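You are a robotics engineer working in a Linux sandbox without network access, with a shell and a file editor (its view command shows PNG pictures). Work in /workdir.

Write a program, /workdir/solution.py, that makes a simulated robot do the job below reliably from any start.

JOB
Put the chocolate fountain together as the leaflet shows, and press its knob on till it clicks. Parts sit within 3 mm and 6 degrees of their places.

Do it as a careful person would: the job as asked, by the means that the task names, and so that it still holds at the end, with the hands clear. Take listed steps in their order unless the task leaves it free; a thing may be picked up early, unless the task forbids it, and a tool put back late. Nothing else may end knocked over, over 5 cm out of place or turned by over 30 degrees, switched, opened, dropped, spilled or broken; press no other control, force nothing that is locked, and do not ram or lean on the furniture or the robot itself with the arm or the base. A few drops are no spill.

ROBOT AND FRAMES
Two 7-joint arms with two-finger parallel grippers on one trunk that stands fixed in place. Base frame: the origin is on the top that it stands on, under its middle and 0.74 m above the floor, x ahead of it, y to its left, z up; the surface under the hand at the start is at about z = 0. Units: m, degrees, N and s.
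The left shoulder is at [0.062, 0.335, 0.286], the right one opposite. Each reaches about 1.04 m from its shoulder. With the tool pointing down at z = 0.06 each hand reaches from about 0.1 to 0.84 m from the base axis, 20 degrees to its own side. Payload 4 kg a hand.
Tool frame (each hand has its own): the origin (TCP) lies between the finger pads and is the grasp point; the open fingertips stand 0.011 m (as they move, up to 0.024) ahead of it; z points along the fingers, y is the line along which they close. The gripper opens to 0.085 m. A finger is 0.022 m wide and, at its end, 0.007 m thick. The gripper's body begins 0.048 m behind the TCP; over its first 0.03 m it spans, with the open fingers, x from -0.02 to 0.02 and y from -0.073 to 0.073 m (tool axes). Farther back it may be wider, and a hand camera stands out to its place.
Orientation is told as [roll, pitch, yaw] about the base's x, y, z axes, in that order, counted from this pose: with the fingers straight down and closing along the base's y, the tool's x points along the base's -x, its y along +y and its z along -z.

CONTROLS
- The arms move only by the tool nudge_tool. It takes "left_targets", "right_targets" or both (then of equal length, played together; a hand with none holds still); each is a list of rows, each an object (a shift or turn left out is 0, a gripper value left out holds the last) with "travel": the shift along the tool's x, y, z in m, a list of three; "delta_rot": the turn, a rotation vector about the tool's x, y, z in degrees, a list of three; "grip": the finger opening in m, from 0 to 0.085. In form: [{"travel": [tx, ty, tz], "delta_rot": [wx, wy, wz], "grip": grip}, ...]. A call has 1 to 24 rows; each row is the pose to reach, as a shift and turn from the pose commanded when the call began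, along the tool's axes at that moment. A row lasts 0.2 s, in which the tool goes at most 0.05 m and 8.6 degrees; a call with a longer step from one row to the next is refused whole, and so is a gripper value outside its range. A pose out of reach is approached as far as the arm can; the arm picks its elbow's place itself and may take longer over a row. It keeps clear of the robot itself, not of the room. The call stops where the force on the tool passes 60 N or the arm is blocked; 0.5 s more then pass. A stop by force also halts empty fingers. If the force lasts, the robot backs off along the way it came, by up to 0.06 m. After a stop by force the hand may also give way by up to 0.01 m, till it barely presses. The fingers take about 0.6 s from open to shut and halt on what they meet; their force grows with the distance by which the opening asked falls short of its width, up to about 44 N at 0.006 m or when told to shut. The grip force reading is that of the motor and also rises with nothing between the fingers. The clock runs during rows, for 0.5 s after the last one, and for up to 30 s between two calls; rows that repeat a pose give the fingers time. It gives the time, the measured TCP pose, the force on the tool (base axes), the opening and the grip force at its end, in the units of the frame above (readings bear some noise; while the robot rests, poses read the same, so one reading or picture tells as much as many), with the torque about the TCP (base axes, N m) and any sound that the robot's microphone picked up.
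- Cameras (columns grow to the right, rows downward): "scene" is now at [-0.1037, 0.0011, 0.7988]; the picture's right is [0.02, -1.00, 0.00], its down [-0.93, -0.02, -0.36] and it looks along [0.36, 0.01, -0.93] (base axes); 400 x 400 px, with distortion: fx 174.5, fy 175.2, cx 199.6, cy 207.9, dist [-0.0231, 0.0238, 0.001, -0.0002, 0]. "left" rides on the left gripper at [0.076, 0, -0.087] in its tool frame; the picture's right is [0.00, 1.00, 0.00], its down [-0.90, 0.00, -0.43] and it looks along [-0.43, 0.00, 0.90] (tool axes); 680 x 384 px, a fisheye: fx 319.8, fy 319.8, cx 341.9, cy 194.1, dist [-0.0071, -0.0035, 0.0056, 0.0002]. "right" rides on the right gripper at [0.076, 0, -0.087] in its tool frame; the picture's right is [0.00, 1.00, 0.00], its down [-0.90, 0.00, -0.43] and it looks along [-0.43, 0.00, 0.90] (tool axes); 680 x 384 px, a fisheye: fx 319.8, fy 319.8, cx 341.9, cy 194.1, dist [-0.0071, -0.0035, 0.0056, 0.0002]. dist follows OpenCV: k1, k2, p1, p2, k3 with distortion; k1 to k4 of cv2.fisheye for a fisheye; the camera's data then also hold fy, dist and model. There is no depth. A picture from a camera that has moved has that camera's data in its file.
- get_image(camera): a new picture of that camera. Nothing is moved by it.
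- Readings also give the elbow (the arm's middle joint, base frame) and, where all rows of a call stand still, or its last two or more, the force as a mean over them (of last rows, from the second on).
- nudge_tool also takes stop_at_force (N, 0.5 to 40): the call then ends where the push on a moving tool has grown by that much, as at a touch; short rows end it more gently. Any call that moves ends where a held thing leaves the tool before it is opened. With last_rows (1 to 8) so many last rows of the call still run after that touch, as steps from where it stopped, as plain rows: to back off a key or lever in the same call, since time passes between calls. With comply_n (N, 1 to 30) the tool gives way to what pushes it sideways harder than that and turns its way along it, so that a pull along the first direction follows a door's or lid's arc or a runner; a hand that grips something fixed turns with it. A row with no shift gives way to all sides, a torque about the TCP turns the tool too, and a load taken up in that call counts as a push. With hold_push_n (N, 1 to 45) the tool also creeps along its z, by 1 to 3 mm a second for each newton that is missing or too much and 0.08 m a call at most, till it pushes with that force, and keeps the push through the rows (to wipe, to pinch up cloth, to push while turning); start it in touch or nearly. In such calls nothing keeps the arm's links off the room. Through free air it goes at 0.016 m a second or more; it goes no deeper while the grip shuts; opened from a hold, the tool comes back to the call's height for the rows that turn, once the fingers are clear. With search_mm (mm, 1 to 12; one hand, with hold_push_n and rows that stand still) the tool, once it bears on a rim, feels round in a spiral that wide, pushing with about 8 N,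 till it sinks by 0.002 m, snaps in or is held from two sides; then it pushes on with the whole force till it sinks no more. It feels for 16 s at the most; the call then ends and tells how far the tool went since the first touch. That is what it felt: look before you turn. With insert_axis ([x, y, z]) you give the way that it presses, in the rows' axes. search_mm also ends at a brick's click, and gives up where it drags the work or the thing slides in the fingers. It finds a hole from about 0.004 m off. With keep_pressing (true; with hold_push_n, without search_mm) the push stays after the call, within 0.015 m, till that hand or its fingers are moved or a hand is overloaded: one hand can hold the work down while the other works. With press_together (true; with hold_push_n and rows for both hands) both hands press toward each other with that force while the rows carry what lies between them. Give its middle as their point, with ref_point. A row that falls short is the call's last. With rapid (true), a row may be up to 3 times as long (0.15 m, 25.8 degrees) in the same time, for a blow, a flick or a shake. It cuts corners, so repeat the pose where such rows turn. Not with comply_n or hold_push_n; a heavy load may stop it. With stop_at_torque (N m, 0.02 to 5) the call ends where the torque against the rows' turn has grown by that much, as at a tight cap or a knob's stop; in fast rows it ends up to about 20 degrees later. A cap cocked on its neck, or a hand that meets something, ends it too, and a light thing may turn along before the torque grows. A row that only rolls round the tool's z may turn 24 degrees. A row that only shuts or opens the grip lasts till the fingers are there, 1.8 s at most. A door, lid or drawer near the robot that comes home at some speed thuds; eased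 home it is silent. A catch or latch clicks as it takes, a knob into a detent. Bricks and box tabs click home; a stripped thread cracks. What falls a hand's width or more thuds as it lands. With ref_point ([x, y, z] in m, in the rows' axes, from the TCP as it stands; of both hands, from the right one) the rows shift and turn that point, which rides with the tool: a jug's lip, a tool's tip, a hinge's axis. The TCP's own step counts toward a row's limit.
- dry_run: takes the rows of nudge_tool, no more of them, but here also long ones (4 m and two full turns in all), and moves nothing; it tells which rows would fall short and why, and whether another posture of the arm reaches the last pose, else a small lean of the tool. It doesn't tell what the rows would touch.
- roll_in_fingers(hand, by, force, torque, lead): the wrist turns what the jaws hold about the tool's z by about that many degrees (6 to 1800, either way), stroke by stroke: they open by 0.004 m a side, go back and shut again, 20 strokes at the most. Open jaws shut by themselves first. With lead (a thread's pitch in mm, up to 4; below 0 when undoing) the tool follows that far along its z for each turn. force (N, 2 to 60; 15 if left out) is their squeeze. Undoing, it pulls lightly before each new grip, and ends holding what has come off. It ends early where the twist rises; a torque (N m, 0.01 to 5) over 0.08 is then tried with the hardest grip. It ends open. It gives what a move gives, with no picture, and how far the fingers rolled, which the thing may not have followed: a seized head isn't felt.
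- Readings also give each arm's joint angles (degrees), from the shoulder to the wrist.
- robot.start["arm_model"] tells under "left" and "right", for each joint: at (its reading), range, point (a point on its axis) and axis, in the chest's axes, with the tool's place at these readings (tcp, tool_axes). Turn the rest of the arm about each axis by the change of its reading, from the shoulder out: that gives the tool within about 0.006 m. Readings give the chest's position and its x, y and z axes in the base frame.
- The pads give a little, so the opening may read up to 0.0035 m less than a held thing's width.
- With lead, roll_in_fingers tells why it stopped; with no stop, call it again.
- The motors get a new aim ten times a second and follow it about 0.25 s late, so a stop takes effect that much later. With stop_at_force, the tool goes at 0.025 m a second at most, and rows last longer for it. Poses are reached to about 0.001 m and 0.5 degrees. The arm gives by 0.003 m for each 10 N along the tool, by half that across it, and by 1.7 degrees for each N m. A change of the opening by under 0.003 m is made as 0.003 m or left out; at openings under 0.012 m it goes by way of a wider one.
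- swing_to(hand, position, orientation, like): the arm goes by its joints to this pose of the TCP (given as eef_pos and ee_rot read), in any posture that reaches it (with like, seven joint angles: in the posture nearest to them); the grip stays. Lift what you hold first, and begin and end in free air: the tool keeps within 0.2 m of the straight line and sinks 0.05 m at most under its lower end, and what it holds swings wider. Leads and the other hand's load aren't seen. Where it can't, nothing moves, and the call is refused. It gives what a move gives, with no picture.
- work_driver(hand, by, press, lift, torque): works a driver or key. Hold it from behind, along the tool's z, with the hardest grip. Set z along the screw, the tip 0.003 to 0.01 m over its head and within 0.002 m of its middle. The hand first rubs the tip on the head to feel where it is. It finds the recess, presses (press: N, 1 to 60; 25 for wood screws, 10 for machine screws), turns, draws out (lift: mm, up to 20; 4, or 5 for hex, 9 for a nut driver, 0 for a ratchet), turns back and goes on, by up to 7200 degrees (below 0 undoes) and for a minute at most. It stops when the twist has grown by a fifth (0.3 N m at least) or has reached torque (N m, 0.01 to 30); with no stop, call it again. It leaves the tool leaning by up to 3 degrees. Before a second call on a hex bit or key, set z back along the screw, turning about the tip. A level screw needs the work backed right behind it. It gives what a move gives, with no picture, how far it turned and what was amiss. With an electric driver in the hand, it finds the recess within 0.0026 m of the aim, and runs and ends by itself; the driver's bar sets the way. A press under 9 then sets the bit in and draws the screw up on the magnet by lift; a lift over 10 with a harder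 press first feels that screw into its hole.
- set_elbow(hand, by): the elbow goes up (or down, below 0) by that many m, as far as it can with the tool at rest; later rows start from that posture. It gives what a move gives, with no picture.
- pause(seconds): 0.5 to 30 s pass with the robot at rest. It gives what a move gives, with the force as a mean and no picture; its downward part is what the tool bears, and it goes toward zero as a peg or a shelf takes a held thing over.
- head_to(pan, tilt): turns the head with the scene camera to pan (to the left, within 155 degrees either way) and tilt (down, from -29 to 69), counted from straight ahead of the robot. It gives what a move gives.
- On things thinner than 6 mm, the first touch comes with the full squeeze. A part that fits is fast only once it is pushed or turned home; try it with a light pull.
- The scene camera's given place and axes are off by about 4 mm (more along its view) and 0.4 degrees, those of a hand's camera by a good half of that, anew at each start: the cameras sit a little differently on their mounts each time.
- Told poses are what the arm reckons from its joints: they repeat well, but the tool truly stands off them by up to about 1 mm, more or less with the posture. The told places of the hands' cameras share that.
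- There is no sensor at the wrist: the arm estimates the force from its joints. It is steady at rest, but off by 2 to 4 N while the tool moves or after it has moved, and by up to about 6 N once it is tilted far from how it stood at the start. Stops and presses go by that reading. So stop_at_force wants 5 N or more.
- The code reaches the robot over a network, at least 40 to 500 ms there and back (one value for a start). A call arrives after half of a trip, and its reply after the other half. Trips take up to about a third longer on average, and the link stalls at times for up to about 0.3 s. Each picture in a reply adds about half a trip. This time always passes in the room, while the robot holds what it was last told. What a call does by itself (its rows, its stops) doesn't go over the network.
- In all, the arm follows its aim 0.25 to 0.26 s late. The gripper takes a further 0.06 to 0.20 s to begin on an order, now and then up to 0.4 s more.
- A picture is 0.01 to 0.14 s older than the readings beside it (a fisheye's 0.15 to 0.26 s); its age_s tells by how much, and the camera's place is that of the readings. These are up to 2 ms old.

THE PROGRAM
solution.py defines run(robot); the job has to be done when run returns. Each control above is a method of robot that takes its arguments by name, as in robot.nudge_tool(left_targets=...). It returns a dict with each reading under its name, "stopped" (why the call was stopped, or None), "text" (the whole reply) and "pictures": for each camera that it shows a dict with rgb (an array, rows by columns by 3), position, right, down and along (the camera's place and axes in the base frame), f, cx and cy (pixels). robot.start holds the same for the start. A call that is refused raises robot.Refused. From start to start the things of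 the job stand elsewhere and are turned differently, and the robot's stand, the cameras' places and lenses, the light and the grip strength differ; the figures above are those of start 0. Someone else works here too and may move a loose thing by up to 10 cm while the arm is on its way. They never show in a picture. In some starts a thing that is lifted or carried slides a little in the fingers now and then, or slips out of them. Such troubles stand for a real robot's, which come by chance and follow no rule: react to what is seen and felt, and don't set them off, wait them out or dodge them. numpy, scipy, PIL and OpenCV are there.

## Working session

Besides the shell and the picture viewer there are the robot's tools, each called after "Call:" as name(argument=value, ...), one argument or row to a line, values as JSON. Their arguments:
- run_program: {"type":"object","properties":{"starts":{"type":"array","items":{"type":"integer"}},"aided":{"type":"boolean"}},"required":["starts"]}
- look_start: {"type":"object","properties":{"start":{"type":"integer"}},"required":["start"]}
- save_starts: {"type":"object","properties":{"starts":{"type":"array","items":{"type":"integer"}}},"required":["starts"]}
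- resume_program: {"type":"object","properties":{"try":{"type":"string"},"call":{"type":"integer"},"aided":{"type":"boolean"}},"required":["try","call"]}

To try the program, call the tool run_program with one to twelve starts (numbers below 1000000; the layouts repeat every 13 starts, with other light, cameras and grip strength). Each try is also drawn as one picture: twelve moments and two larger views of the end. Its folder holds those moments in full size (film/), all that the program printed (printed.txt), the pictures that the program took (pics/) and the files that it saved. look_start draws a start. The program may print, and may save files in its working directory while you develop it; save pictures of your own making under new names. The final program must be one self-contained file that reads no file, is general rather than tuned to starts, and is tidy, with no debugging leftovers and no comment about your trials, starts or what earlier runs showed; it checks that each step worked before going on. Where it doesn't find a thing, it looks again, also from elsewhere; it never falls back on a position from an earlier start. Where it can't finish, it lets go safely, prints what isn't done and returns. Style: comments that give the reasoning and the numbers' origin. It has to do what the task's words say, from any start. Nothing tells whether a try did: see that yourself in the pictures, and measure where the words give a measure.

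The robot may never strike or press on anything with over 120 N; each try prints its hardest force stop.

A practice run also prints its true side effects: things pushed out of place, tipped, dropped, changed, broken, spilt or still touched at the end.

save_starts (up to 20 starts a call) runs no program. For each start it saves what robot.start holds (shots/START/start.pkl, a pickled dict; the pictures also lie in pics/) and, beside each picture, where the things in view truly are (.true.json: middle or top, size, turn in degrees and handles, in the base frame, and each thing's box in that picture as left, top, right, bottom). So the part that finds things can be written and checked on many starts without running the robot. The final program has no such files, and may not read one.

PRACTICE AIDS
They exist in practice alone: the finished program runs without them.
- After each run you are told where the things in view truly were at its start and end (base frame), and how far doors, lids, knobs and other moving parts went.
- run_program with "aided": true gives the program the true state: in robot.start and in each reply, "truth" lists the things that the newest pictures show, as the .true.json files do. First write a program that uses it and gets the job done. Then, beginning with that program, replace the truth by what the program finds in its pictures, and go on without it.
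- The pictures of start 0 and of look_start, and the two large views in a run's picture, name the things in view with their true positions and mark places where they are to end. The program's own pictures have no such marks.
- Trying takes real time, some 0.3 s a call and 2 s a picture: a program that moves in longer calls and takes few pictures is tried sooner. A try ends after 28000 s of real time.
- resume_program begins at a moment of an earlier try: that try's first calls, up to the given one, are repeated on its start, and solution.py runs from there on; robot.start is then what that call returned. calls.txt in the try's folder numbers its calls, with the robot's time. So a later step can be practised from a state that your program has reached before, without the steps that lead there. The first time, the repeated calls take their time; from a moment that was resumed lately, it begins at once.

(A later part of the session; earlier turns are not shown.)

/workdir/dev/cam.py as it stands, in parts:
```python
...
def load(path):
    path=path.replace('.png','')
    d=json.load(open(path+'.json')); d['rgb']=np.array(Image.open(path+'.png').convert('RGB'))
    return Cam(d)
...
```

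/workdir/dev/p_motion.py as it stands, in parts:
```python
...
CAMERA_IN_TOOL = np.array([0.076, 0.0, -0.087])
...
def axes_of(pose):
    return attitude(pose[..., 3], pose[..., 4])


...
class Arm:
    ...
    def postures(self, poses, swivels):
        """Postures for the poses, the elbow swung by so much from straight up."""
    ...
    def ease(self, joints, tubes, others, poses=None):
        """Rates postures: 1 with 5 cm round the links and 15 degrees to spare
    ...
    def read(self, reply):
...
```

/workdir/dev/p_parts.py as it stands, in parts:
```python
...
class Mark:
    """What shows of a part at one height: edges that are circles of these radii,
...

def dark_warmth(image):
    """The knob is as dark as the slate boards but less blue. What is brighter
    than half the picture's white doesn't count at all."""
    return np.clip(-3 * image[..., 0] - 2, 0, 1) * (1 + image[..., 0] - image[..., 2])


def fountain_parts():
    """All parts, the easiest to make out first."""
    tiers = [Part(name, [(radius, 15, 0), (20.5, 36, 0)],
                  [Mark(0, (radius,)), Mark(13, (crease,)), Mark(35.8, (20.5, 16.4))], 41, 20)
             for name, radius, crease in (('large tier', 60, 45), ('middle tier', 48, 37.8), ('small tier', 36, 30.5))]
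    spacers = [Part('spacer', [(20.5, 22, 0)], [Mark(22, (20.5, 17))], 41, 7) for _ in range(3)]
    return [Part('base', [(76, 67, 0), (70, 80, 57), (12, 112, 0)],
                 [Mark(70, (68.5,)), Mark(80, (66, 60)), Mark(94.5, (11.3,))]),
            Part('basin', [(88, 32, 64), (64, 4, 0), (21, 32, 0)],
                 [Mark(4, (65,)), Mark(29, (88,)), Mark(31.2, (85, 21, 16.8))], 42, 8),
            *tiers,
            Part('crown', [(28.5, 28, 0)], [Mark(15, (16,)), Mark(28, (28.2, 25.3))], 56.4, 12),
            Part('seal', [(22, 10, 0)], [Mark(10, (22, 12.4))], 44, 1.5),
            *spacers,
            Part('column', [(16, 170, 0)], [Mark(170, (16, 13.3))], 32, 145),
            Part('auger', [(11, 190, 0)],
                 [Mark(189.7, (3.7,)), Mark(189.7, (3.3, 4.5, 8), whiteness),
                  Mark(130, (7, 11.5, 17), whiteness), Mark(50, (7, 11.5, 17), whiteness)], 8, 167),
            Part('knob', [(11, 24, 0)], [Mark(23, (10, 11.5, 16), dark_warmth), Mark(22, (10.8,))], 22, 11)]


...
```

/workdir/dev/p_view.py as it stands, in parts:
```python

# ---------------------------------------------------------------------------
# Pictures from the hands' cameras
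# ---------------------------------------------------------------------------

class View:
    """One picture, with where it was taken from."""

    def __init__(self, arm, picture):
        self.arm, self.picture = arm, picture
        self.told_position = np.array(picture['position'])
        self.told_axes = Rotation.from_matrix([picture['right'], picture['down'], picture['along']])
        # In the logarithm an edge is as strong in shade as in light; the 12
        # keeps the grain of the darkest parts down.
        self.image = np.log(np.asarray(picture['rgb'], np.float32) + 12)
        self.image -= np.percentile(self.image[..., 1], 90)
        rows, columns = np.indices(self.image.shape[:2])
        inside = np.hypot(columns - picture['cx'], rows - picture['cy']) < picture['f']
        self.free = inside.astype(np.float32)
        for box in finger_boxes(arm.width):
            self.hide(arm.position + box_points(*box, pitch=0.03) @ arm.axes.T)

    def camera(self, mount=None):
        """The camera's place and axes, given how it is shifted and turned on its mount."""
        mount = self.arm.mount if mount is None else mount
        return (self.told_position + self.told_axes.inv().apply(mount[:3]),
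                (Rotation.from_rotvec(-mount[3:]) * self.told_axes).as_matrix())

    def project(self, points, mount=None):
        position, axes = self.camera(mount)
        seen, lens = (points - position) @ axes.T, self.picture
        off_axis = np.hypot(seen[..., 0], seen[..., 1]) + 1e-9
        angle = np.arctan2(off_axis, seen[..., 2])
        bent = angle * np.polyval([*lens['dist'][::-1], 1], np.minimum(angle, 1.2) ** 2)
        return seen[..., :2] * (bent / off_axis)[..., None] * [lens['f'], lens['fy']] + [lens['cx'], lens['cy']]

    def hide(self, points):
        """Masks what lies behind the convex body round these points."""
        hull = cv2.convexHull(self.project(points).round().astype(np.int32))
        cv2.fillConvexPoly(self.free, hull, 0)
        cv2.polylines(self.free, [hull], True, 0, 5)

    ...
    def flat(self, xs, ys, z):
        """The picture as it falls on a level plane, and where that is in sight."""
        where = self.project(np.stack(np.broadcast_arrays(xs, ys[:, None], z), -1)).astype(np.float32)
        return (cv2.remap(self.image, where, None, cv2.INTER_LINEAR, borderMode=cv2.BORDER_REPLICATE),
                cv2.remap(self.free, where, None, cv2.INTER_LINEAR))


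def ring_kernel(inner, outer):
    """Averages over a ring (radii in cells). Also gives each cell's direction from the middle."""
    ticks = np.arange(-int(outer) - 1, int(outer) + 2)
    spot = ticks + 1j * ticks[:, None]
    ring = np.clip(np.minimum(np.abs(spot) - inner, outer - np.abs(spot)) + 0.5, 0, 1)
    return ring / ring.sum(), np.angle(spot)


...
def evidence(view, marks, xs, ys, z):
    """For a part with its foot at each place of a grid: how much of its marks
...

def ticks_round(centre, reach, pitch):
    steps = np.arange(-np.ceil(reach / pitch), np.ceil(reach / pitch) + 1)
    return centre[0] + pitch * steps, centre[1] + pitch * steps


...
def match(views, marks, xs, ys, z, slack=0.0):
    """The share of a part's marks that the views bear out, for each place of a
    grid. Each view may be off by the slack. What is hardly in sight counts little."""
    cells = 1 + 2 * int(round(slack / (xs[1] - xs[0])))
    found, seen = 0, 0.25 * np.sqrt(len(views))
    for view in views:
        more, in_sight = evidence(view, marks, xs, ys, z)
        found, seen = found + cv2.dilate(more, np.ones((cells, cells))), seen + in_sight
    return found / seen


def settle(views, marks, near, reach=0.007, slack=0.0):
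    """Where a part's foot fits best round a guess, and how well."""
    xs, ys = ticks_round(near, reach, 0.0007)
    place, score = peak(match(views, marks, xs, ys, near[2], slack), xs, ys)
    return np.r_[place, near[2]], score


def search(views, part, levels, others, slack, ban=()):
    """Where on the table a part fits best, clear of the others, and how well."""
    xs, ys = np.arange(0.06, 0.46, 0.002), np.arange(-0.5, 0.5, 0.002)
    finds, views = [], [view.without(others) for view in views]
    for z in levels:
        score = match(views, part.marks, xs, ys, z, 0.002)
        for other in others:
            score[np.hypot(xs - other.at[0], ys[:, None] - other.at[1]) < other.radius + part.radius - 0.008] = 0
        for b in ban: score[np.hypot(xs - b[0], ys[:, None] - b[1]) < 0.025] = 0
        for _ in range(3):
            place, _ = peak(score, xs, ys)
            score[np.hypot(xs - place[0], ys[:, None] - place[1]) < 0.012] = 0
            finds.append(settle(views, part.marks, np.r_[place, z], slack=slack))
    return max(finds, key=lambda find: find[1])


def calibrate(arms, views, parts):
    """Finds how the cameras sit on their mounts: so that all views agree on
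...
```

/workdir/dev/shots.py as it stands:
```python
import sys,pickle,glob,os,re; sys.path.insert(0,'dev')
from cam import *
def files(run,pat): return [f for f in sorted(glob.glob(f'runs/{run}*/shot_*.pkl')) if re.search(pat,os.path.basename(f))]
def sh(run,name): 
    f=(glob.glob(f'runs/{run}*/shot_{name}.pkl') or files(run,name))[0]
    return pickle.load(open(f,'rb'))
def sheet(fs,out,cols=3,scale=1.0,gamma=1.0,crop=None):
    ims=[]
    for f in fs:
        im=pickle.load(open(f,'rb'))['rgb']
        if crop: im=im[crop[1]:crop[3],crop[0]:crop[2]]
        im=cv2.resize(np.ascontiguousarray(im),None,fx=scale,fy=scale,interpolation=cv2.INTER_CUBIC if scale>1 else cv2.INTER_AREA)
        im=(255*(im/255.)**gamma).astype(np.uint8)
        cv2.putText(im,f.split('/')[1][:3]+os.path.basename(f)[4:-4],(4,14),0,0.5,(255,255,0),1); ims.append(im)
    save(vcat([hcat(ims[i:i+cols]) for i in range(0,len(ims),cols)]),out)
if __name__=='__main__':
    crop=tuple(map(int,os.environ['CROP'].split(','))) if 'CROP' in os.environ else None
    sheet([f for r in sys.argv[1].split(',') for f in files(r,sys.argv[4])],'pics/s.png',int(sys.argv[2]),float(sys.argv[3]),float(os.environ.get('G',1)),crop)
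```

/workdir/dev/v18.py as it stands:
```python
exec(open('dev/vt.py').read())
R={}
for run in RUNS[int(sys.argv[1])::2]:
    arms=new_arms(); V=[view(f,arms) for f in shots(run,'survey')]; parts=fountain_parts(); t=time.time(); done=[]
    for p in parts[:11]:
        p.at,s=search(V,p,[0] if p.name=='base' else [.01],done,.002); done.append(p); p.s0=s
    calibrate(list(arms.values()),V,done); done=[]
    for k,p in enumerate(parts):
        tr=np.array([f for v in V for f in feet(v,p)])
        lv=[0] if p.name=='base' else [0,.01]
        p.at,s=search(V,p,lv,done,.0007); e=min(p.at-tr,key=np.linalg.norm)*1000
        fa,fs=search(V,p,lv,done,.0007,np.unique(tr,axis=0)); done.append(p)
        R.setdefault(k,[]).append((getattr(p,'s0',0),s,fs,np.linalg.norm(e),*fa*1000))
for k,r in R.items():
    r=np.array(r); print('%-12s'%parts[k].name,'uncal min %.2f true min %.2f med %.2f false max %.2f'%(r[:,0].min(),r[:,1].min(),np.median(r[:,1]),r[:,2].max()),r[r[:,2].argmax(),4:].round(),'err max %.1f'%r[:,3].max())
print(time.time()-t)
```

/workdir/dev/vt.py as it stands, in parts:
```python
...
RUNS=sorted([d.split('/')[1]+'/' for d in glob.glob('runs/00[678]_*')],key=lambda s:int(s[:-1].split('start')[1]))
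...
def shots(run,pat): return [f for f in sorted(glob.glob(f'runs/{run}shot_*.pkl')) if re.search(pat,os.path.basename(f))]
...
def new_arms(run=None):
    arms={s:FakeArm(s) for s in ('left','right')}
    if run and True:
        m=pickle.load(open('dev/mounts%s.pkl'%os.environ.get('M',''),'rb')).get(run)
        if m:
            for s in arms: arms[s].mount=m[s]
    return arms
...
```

```bash
cd /workdir; python3 - <<'E'
s=open('dev/p_view.py').read()
i=s.index("    found, seen = 0, 0.25"); j=s.index("def settle")
s=s[:i]+'''    found = np.zeros((len(ys), len(xs)), np.float32)
    seen = found + 0.25 * np.sqrt(len(views))
    for view in views:
        # Farther than 0.25 m to its side, a camera sees things too slantwise.
        rows = np.abs(ys - view.told_position[1]) < 0.25
        if rows.any():
            more, in_sight = evidence(view, marks, xs, ys[rows], z)
            found[rows] += cv2.dilate(more, np.ones((cells, cells)))
            seen[rows] += in_sight
    return found / seen


'''+s[j:]
s=s.replace("np.arange(0.06, 0.46, 0.002), np.arange(-0.5, 0.5, 0.002)","np.arange(0.06, 0.46, 0.0025), np.arange(-0.5, 0.5, 0.0025)")
s=s.replace("bent = angle * np.polyval([*lens['dist'][::-1], 1], np.minimum(angle, 1.2) ** 2)","bent = angle * np.polyval(np.float32([*lens['dist'][::-1], 1]), np.minimum(angle, 1.2) ** 2)")
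open('dev/p_view.py','w').write(s)
E
cat > /tmp/p.py <<'E'
exec(open('dev/vt.py').read())
import cProfile,pstats
run=RUNS[3]; arms=new_arms(); V=[view(f,arms) for f in shots(run,'survey')]; parts=fountain_parts(); done=[]
def go():
    for p in parts:
        p.at,s=search(V,p,[0] if p.name=='base' else [.01],done,.002); done.append(p); print(p.name,p.at*1000,round(s,2),end=';')
    calibrate(list(arms.values()),V,done)
cProfile.run('go()','/tmp/prof'); pstats.Stats('/tmp/prof').sort_stats('tottime').print_stats(10)
E
python3 /tmp/p.py | cut -c1-600
```

```text
base [201.15  25.18   0.  ] 0.42;basin [232.79 351.21  10.  ] 0.33;large tier [ 284.02 -188.72   10.  ] 0.51;middle tier [ 297.16 -319.6    10.  ] 0.44;small tier [ 231.62 -389.26   10.  ] 0.36;crown [ 157.05 -354.45   10.  ] 0.36;seal [153.19 196.7   10.  ] 0.54;spacer [ 155.71 -153.93   10.  ] 0.55;spacer [ 155.91 -220.67   10.  ] 0.52;spacer [ 156.19 -285.29   10.  ] 0.48;column [227.89 196.33  10.  ] 0.38;auger [301.95 196.64  10.  ] 0.26;knob [ 212.05 -286.19   10.  ] 0.35;Sat Dec 26 22:42:18 2026    /tmp/prof

         297740 function calls (297630 primitive calls) in 10.614 seconds

   Ordered by: internal time
   List reduced from 298 to 10 due to restriction <10>

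   ncalls  tottime  percall  cumtime  percall filename:lineno(function)
     4140    6.675    0.002    6.675    0.002 {filter2D}
     7989    1.170    0.000    1.571    0.000 <string>:586(project)
     1770    0.500    0.000    0.500    0.000 {remap}
      801    0.407    0.001    7.706    0.010 <string>:627(edge_evidence)
     1686    0.257    0.000    0.257    0.000 {GaussianBlur}
     7989    0.201    0.000    0.201    0.000 <string>:580(camera)
     1380    0.145    0.000    0.245    0.000 <string>:615(ring_kernel)
     3204    0.106    0.000    0.185    0.000 <string>:633(<genexpr>)
```

```bash
cd /workdir; python3 - <<'E'
s=open('dev/p_view.py').read()
i=s.index("def ring_kernel"); j=s.index("def ticks_round")
s=s[:i]+'''# ---------------------------------------------------------------------------
# Finding parts. Seen on a level plane at a mark's height, the mark is a true
# circle of known size, so one correlation tries it at every place of a grid.
# ---------------------------------------------------------------------------

def ring_weights(offsets, inner, outer):
    """Weights that average over a ring; the offsets from its middle are complex numbers, in cells."""
    ring = np.clip(np.minimum(np.abs(offsets) - inner, outer - np.abs(offsets)) + 0.5, 0, 1)
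    return ring / ring.sum()


def correlate(values, weights):
    return cv2.matchTemplate(np.float32(values), np.float32(weights), cv2.TM_CCORR)


def edge_evidence(image, free, blur, line, normal):
    """How much of a line lies on edges that run its way, and how much of it is in sight."""
    image = cv2.GaussianBlur(image, (0, 0), blur)
    dx, dy = (cv2.Sobel(image, cv2.CV_32F, *way, ksize=1) * blur for way in ((1, 0), (0, 1)))
    xx, yy, xy = (cv2.transform(a * b, np.ones((1, 3))) for a, b in ((dx, dx), (dy, dy), (dx, dy)))
    # Any clear edge counts alike, whichever side is the brighter, since steel
    # mirrors what is round it. Steps of under about 10 % fade out with the grain.
    weight = free / (2 * cv2.GaussianBlur(xx + yy, (0, 0), 2 * blur) + 0.01)
    found = correlate(np.dstack([(xx - yy) * weight, 2 * xy * weight]),
                      np.dstack([line * np.cos(2 * normal), line * np.sin(2 * normal)]))
    return np.array([found, correlate(free, line)])


def spot_evidence(tone, free, disc, surround):
    """How clearly a disc's tone stands out from its surround, against the
    unevenness of both, and how much of the disc is in sight."""
    means, unevenness = [], 0.03 ** 2
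    for weights in (surround, disc):
        seen, total, squares = (correlate(free * tone ** power, weights) for power in range(3))
        means.append(total / (seen + 1e-3))
        unevenness = unevenness + np.abs(squares / (seen + 1e-3) - means[-1] ** 2)
    step = means[1] - means[0]
    return np.array([seen * step / np.sqrt(step ** 2 + 16 * unevenness), seen])


def evidence(view, marks, xs, ys, z):
    """For a part with its foot at each place of a grid: how much of its marks
    the picture bears out, and how much of them is in sight."""
    pitch = xs[1] - xs[0]
    sums = 0
    for mark in marks:
        radii, height = np.array(mark.radii) / 1000 / pitch, z + mark.height / 1000
        to_camera = view.told_position - [xs.mean(), ys.mean(), height]
        # A pixel's width at that distance decides how fine a detail is worth taking.
        blur = max(0.7 * np.linalg.norm(to_camera) / view.picture['f'] / pitch, 0.6)
        pad = int(radii.max() + 3 + 4 * blur)
        image, free = view.flat(*(ticks[0] + pitch * np.arange(-pad, len(ticks) + pad) for ticks in (xs, ys)), height)
        offsets = np.arange(-pad, pad + 1) + 1j * np.arange(-pad, pad + 1)[:, None]
        if mark.tone:
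            tone = mark.tone(cv2.GaussianBlur(image, (0, 0), 1.5 * blur))
            sums += spot_evidence(tone, free, ring_weights(offsets, -1, radii[0]), ring_weights(offsets, *radii[1:]))
        else:
            line = sum(ring_weights(offsets, radius - 0.5, radius + 0.5) for radius in radii)
            if mark.near_half:
                line *= 2 * (offsets.real * to_camera[0] + offsets.imag * to_camera[1] > 0)
            sums += edge_evidence(image, free, blur, line, np.angle(offsets))
    return sums / sum(1 if mark.tone else len(mark.radii) for mark in marks)


'''+s[j:]
open('dev/p_view.py','w').write(s)
E
python3 /tmp/p.py | cut -c1-600 | head -14
```

```text
base [201.15  25.18   0.  ] 0.42;basin [232.79 351.21  10.  ] 0.33;large tier [ 284.02 -188.72   10.  ] 0.51;middle tier [ 297.16 -319.6    10.  ] 0.44;small tier [ 231.62 -389.26   10.  ] 0.36;crown [ 157.05 -354.45   10.  ] 0.36;seal [153.19 196.7   10.  ] 0.54;spacer [ 155.71 -153.93   10.  ] 0.55;spacer [ 155.91 -220.67   10.  ] 0.52;spacer [ 156.19 -285.29   10.  ] 0.48;column [227.89 196.33  10.  ] 0.38;auger [301.95 196.64  10.  ] 0.26;knob [ 212.05 -286.19   10.  ] 0.35;Sat Dec 26 22:42:43 2026    /tmp/prof

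         315842 function calls (315731 primitive calls) in 6.209 seconds

   Ordered by: internal time
   List reduced from 303 to 10 due to restriction <10>

   ncalls  tottime  percall  cumtime  percall filename:lineno(function)
     2106    2.281    0.001    2.281    0.001 {matchTemplate}
     8269    1.203    0.000    1.595    0.000 <string>:586(project)
     1770    0.499    0.000    0.499    0.000 {remap}
      801    0.291    0.000    3.169    0.004 <string>:630(edge_evidence)
     1686    0.254    0.000    0.254    0.000 {GaussianBlur}
     8269    0.187    0.000    0.187    0.000 <string>:580(camera)
```

```bash
cd /workdir; (timeout 570 python3 dev/v18.py 0 > /tmp/a.txt & timeout 570 python3 dev/v18.py 1 > /tmp/b.txt; wait); cat /tmp/a.txt /tmp/b.txt
```

```text
base         uncal min 0.32 true min 0.41 med 0.45 false max 0.18 [228. 330.   0.] err max 1.2
basin        uncal min 0.31 true min 0.31 med 0.33 false max 0.30 [ 155. -153.    0.] err max 1.6
large tier   uncal min 0.40 true min 0.45 med 0.51 false max 0.30 [ 156. -153.    0.] err max 1.4
middle tier  uncal min 0.37 true min 0.38 med 0.44 false max 0.32 [ 157. -153.    0.] err max 1.8
small tier   uncal min 0.32 true min 0.35 med 0.36 false max 0.37 [ 156. -153.    0.] err max 247.7
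crown        uncal min 0.30 true min 0.30 med 0.35 false max 0.29 [ 153. -219.   10.] err max 10.9
seal         uncal min 0.50 true min 0.49 med 0.63 false max 0.37 [ 155. -154.   10.] err max 0.9
spacer       uncal min 0.42 true min 0.44 med 0.54 false max 0.31 [ 227. -395.   10.] err max 1.4
spacer       uncal min 0.38 true min 0.39 med 0.48 false max 0.31 [ 227. -395.   10.] err max 1.4
spacer       uncal min 0.26 true min 0.26 med 0.31 false max 0.31 [ 227. -395.   10.] err max 135.0
column       uncal min 0.34 true min 0.39 med 0.40 false max 0.20 [ 223. -336.   10.] err max 1.1
auger        uncal min 0.00 true min 0.23 med 0.25 false max 0.17 [ 392. -269.   10.] err max 1.7
knob         uncal min 0.00 true min 0.27 med 0.31 false max 0.25 [ 463. -168.   10.] err max 10.2
28.005844593048096
base         uncal min 0.31 true min 0.42 med 0.47 false max 0.16 [228. 333.   0.] err max 1.7
basin        uncal min 0.31 true min 0.31 med 0.34 false max 0.30 [ 155. -154.    0.] err max 2.5
large tier   uncal min 0.46 true min 0.50 med 0.52 false max 0.32 [ 156. -154.    0.] err max 2.2
middle tier  uncal min 0.43 true min 0.43 med 0.47 false max 0.33 [ 156. -154.    0.] err max 2.1
small tier   uncal min 0.34 true min 0.33 med 0.37 false max 0.38 [ 156. -154.    0.] err max 247.6
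crown        uncal min 0.34 true min 0.34 med 0.36 false max 0.30 [ 153. -218.   10.] err max 1.5
seal         uncal min 0.49 true min 0.49 med 0.59 false max 0.38 [ 154. -153.   10.] err max 1.4
spacer       uncal min 0.54 true min 0.54 med 0.57 false max 0.32 [ 227. -395.   10.] err max 1.8
spacer       uncal min 0.52 true min 0.48 med 0.52 false max 0.32 [ 227. -395.   10.] err max 1.7
spacer       uncal min 0.46 true min 0.28 med 0.38 false max 0.32 [ 227. -395.   10.] err max 132.5
column       uncal min 0.38 true min 0.38 med 0.43 false max 0.22 [ 222. -338.   10.] err max 1.3
auger        uncal min 0.00 true min 0.23 med 0.25 false max 0.16 [ 393. -267.   10.] err max 1.9
knob         uncal min 0.00 true min 0.26 med 0.34 false max 0.26 [ 136. -137.    0.] err max 168.0
24.075132131576538
```

```bash
cd /workdir; python3 - <<'E'
s=open('dev/p_view.py').read()
i=s.index("def evidence"); j=s.index("def ticks_round")
s=s[:i]+'''def evidence(view, mark, xs, ys, z):
    """For a part with its foot at each place of a grid: how much of one mark
    the picture bears out, and how much of it is in sight."""
    pitch = xs[1] - xs[0]
    radii, height = np.array(mark.radii) / 1000 / pitch, z + mark.height / 1000
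    to_camera = view.told_position - [xs.mean(), ys.mean(), height]
    # A pixel's width at that distance decides how fine a detail is worth taking.
    blur = max(0.7 * np.linalg.norm(to_camera) / view.picture['f'] / pitch, 0.6)
    pad = int(radii.max() + 3 + 4 * blur)
    image, free = view.flat(*(ticks[0] + pitch * np.arange(-pad, len(ticks) + pad) for ticks in (xs, ys)), height)
    offsets = np.arange(-pad, pad + 1) + 1j * np.arange(-pad, pad + 1)[:, None]
    if mark.tone:
        tone = mark.tone(cv2.GaussianBlur(image, (0, 0), 1.5 * blur))
        return spot_evidence(tone, free, ring_weights(offsets, -1, radii[0]), ring_weights(offsets, *radii[1:]))
    line = np.mean([ring_weights(offsets, radius - 0.5, radius + 0.5) for radius in radii], 0)
    if mark.near_half:
        line *= 2 * (offsets.real * to_camera[0] + offsets.imag * to_camera[1] > 0)
    return edge_evidence(image, free, blur, line, np.angle(offsets))


'''+s[j:]
i=s.index("    found = np.zeros((len(ys)"); j=s.index("def settle")
s=s[:i]+'''    found = np.zeros((len(marks), len(ys), len(xs)))
    seen = found + 0.25 * np.sqrt(len(views))
    for view in views:
        # Farther than 0.25 m to its side, a camera sees things too slantwise.
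        rows = np.abs(ys - view.told_position[1]) < 0.25
        for k, mark in enumerate(marks if rows.any() else []):
            more, in_sight = evidence(view, mark, xs, ys[rows], z)
            found[k, rows] += cv2.dilate(more, np.ones((cells, cells)))
            seen[k, rows] += in_sight
    # By the roots, a part with all its marks beats one that shares a few clear ones with it.
    return np.sqrt((found / seen).clip(0)).mean(0) ** 2


'''+s[j:]
s=s.replace("    return max(finds, key=lambda find: find[1])","    return max(finds, key=lambda find: find[1] * (1 + 10 * find[0][2]))")
open('dev/p_view.py','w').write(s)
s=open('dev/p_parts.py').read()
s=s.replace("[Mark(22, (20.5, 17))]","[Mark(22, (20.5, 17)), Mark(22, (15, 17.5, 20), coolness)]").replace("[Mark(10, (22, 12.4))]","[Mark(10, (22, 12.4))]")
s=s.replace("def dark_warmth","""def coolness(image):
    return image[..., 2] - image[..., 0]


def dark_warmth""")
open('dev/p_parts.py','w').write(s)
E
(timeout 570 python3 dev/v18.py 0 > /tmp/a.txt & timeout 570 python3 dev/v18.py 1 > /tmp/b.txt; wait); cat /tmp/a.txt /tmp/b.txt
```

```text
base         uncal min 0.30 true min 0.37 med 0.43 false max 0.20 [228. 332.   0.] err max 1.8
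basin        uncal min 0.42 true min 0.40 med 0.42 false max 0.15 [235. 333.  10.] err max 1.8
large tier   uncal min 0.44 true min 0.48 med 0.54 false max 0.19 [ 294. -319.   10.] err max 1.5
middle tier  uncal min 0.39 true min 0.41 med 0.47 false max 0.21 [ 458. -170.   10.] err max 1.8
small tier   uncal min 0.29 true min 0.30 med 0.34 false max 0.30 [ 155. -153.    0.] err max 2.5
crown        uncal min 0.31 true min 0.30 med 0.32 false max 0.32 [ 153. -219.   10.] err max 200.9
seal         uncal min 0.50 true min 0.49 med 0.63 false max 0.38 [ 156. -152.   10.] err max 1.6
spacer       uncal min 0.42 true min 0.43 med 0.49 false max 0.30 [ 159. -349.   10.] err max 1.1
spacer       uncal min 0.40 true min 0.41 med 0.47 false max 0.30 [ 159. -349.   10.] err max 1.1
spacer       uncal min 0.20 true min 0.19 med 0.25 false max 0.30 [ 159. -349.   10.] err max 65.7
column       uncal min 0.35 true min 0.39 med 0.40 false max 0.37 [ 183. -319.   10.] err max 1.4
auger        uncal min 0.00 true min 0.23 med 0.25 false max 0.17 [ 391. -268.   10.] err max 1.9
knob         uncal min 0.00 true min 0.27 med 0.33 false max 0.27 [ 135. -130.    0.] err max 1.8
21.901427030563354
base         uncal min 0.30 true min 0.38 med 0.43 false max 0.19 [229. 332.   0.] err max 2.3
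basin        uncal min 0.38 true min 0.37 med 0.41 false max 0.15 [ 284. -192.   10.] err max 2.5
large tier   uncal min 0.50 true min 0.53 med 0.56 false max 0.20 [ 294. -319.   10.] err max 2.1
middle tier  uncal min 0.46 true min 0.46 med 0.50 false max 0.22 [ 456. -147.   10.] err max 2.0
small tier   uncal min 0.33 true min 0.33 med 0.37 false max 0.30 [ 155. -154.    0.] err max 2.2
crown        uncal min 0.31 true min 0.30 med 0.32 false max 0.33 [ 153. -154.   10.] err max 199.7
seal         uncal min 0.49 true min 0.49 med 0.58 false max 0.38 [ 155. -154.   10.] err max 1.5
spacer       uncal min 0.45 true min 0.45 med 0.53 false max 0.27 [ 159. -350.   10.] err max 1.4
spacer       uncal min 0.45 true min 0.45 med 0.50 false max 0.27 [ 159. -350.   10.] err max 1.6
spacer       uncal min 0.20 true min 0.20 med 0.26 false max 0.27 [ 159. -350.   10.] err max 65.2
column       uncal min 0.38 true min 0.37 med 0.43 false max 0.36 [ 181. -319.   10.] err max 1.4
auger        uncal min 0.00 true min 0.24 med 0.25 false max 0.16 [ 393. -266.   10.] err max 2.2
knob         uncal min 0.00 true min 0.24 med 0.35 false max 0.24 [ 136. -139.    0.] err max 2.1
22.467163801193237
```

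```bash
cd /workdir; cat dev/t3.py; cat > dev/t6.py <<'E'
exec(open('dev/vt.py').read())
st=pickle.load(open(sorted(glob.glob('shots/*/start.pkl'))[0],'rb'))
class R: start=st
arms=[Arm(R,'left'),Arm(R,'right')]; d=pickle.load(open(shots(RUNS[0],'survey')[0],'rb'))
S=np.array(eval(sys.argv[1]),float); xs=np.arange(.06,.46,.02); ys=np.arange(-.5,.01,.02); N=0
for a in arms:
    P=S*[1,a.sign,1,a.sign,1]; J=a.postures(P,np.zeros(len(P))); print(J.round(),a.ease(J,np.zeros((0,5)),arms[a is arms[0]].parked_outline,P))
    for p in P:
        a.position,a.axes,a.width=p[:3],axes_of(p),.085
        pic=dict(d,position=p[:3]+a.axes@CAMERA_IN_TOOL,right=a.axes@[0,1,0],down=a.axes@[-.903,0,-.43],along=a.axes@[-.43,0,.903])
        v=View(a,pic); N=N+(v.flat(xs,ys,.035)[1]>.5)*(np.abs(ys-pic['position'][1])<.25)[:,None]
print('      ',' '.join('%2d'%round(x*100) for x in xs))
for y,row in zip(ys,N): print('%5.2f '%y,' '.join('%2d'%n for n in row))
E
python3 dev/t6.py "[[.25,.43,.25,270,-20],[.26,.36,.25,205,-20],[.26,.27,.25,250,-20],[.28,.21,.25,320,-20],[.23,.08,.25,270,-20]]"
```

```text
import pickle,time,sys
exec(''.join(open('dev/p_%s.py'%k).read() for k in ('head','motion','parts','plan')))
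np.set_printoptions(suppress=True,linewidth=200,precision=3)
class R: start=pickle.load(open('shots/0/start.pkl','rb'))
arms=[Arm(R,'left'),Arm(R,'right')]; parts=fountain_parts()
base=(float(sys.argv[1]),float(sys.argv[2])) if len(sys.argv)>2 else (.2,.01)
XY=[base,(.235,.352),(.283,-.188),(.295,-.318),(.227,-.39),(.155,-.353),(.155,.197),(.155,-.153),(.155,-.219),(.155,-.285),(.23,.197),(.305,.197),(.21,-.288)]
for p,xy in zip(parts,XY): p.at=np.array([*xy,0.01 if p.name!='base' else 0])
pl=Planner(arms,parts)
for a in arms: a.joints=a.parked; print(a.parked.round(), a.ease(a.parked[None],pl.tubes(),pl.other(a).parked_outline))
last=None
for st in STEPS:
    t=time.time(); r=pl.choose(st)
    if r is None: print(st,'NONE'); p=[p for p in pl.loose() if p.name==st.part][0]
    else:
        p=r.part; a=r.arm
        if last not in (None,a): print('   park clear',pl.swing_is_clear(last,last.joints,last.parked)); last.joints=last.parked
        print(st.part,p.at[:2],a.side,'%.1fs merit %.2f'%(time.time()-t,r.merit),r.poses[PICK][3:],r.poses[SEAT][3],r.joints.round(),'swing',pl.swing_is_clear(a,a.joints,r.joints),end=' ')
        q=r.joints[None]
        for pose in between(np.r_[r.poses,r.poses[[HOVER,GATE,ACROSS]]]): q=a.follow(q,pose[None])
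        a.joints=q[0]; print(q[0].round()); last=a
    p.at=parts[0].at+st.seat*UP; pl.stack.append(p)
[[-47.   2.   1. 120. -14.  74. 143.]
 [-14.   5.   1. 116.  -4.  78. 171.]
 [ -9.  -4.   1. 126. -18.  70. 128.]
 [ 22. -18.   2. 136.  -9.  44.  25.]
 [ 41.  -6.   1. 128. -21.  47.  63.]] [1.   0.09 1.   0.53 1.  ]
[[-47.   2.   1. 120. -14.  74. 143.]
 [-14.   5.   1. 116.  -4.  78. 171.]
 [ -9.  -4.   1. 126. -18.  70. 128.]
 [ 22. -18.   2. 136.  -9.  44.  24.]
 [ 41.  -6.   1. 128. -21.  47.  63.]] [1.   0.1  1.   0.53 1.  ]
        6  8 10 12 14 16 18 20 22 24 26 28 30 32 34 36 38 40 42 44
-0.50   2  1  1  1  2  2  2  2  2  1  1  1  2  2  1  1  0  0  0  1
-0.48   2  2  1  1  2  2  2  2  2  2  2  2  2  2  2  1  0  0  1  1
-0.46   2  2  2  2  2  2  2  2  2  2  2  2  2  2  2  1  1  1  1  1
-0.44   3  3  2  2  2  2  2  2  2  2  2  2  2  2  2  2  1  1  1  1
-0.42   3  3  2  2  2  2  2  3  3  2  2  2  2  2  2  3  2  2  2  2
-0.40   3  3  3  3  2  2  2  3  3  3  3  2  2  2  2  3  2  2  2  2
-0.38   3  3  3  3  2  2  2  3  3  3  4  3  3  3  3  3  3  2  2  2
-0.36   3  3  3  3  2  2  3  3  3  4  4  3  3  3  3  4  4  2  2  2
-0.34   3  3  3  3  3  3  3  3  3  4  4  4  3  3  3  4  4  4  2  2
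-0.32   3  3  3  3  3  3  3  3  4  4  4  4  4  4  4  4  4  3  3  2
-0.30   3  3  3  3  3  3  3  4  4  4  4  4  4  4  4  4  4  3  3  2
-0.28   3  3  3  3  3  3  4  4  4  4  4  4  4  4  4  3  3  2  2  2
-0.26   3  3  3  3  3  4  4  4  4  4  4  4  4  4  4  3  3  2  2  3
-0.24   2  3  3  3  3  4  4  4  4  4  4  4  4  4  4  4  3  3  3  3
-0.22   2  3  3  3  4  4  4  4  4  4  4  4  4  4  4  4  4  4  3  3
-0.20   2  2  3  5  5  4  4  4  4  4  4  4  4  4  4  4  4  4  4  4
-0.18   1  1  2  3  3  4  4  4  4  4  4  4  4  4  4  3  3  3  3  3
-0.16   2  1  2  2  3  3  4  4  4  4  4  4  4  4  3  3  3  4  4  5
-0.14   3  2  2  4  4  4  5  5  5  5  5  5  5  5  5  4  4  5  5  5
-0.12   3  2  2  5  5  4  5  5  5  5  5  5  5  5  5  4  4  5  5  5
-0.10   4  4  4  5  5  5  5  5  5  5  5  5  5  5  5  5  5  5  5  5
-0.08   3  3  3  4  4  4  4  4  4  4  4  4  4  4  4  4  4  4  4  4
-0.06   4  4  4  4  4  4  4  5  5  5  5  5  5  5  5  5  4  4  4  4
-0.04   4  4  4  4  4  4  4  4  4  5  5  5  5  5  5  5  4  4  4  3
-0.02   4  4  4  4  4  4  4  4  4  4  4  5  5  5  5  5  5  4  3  3
 0.00   4  4  4  4  4  4  4  4  4  4  4  4  4  6  6  6  6  6  4  4
```

```bash
cd /workdir; ls dev; wc -l dev/p_*.py; cat dev/build.sh
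```

```text
ba.py
base0.py
base1.py
build.sh
cal0.pkl
cam.py
cfit.py
kin.py
mont.py
mounts.pkl
mounts2.pkl
mounts3.pkl
mounts4.pkl
old_view_rapid.py
p_head.py
p_job0.py
p_motion.py
p_parts.py
p_plan.py
p_truth.py
p_view.py
pr.sh
pred.py
room.py
rz.py
shots.py
t1.py
t2.py
t3.py
t4.py
t5.py
t6.py
v1.py
v10.py
v11.py
v12.py
v13.py
v14.py
v15.py
v16.py
v17.py
v18.py
v2.py
v3.py
v4.py
v5.py
v6.py
v7.py
v8.py
v9.py
vt.py
    9 dev/p_head.py
  119 dev/p_job0.py
  325 dev/p_motion.py
  103 dev/p_parts.py
  123 dev/p_plan.py
   37 dev/p_truth.py
  203 dev/p_view.py
  919 total
#!/bin/bash
cd /workdir; : > solution.py; for k in "$@"; do cat dev/p_$k.py >> solution.py; done; python3 -m py_compile solution.py && wc -l solution.py
```

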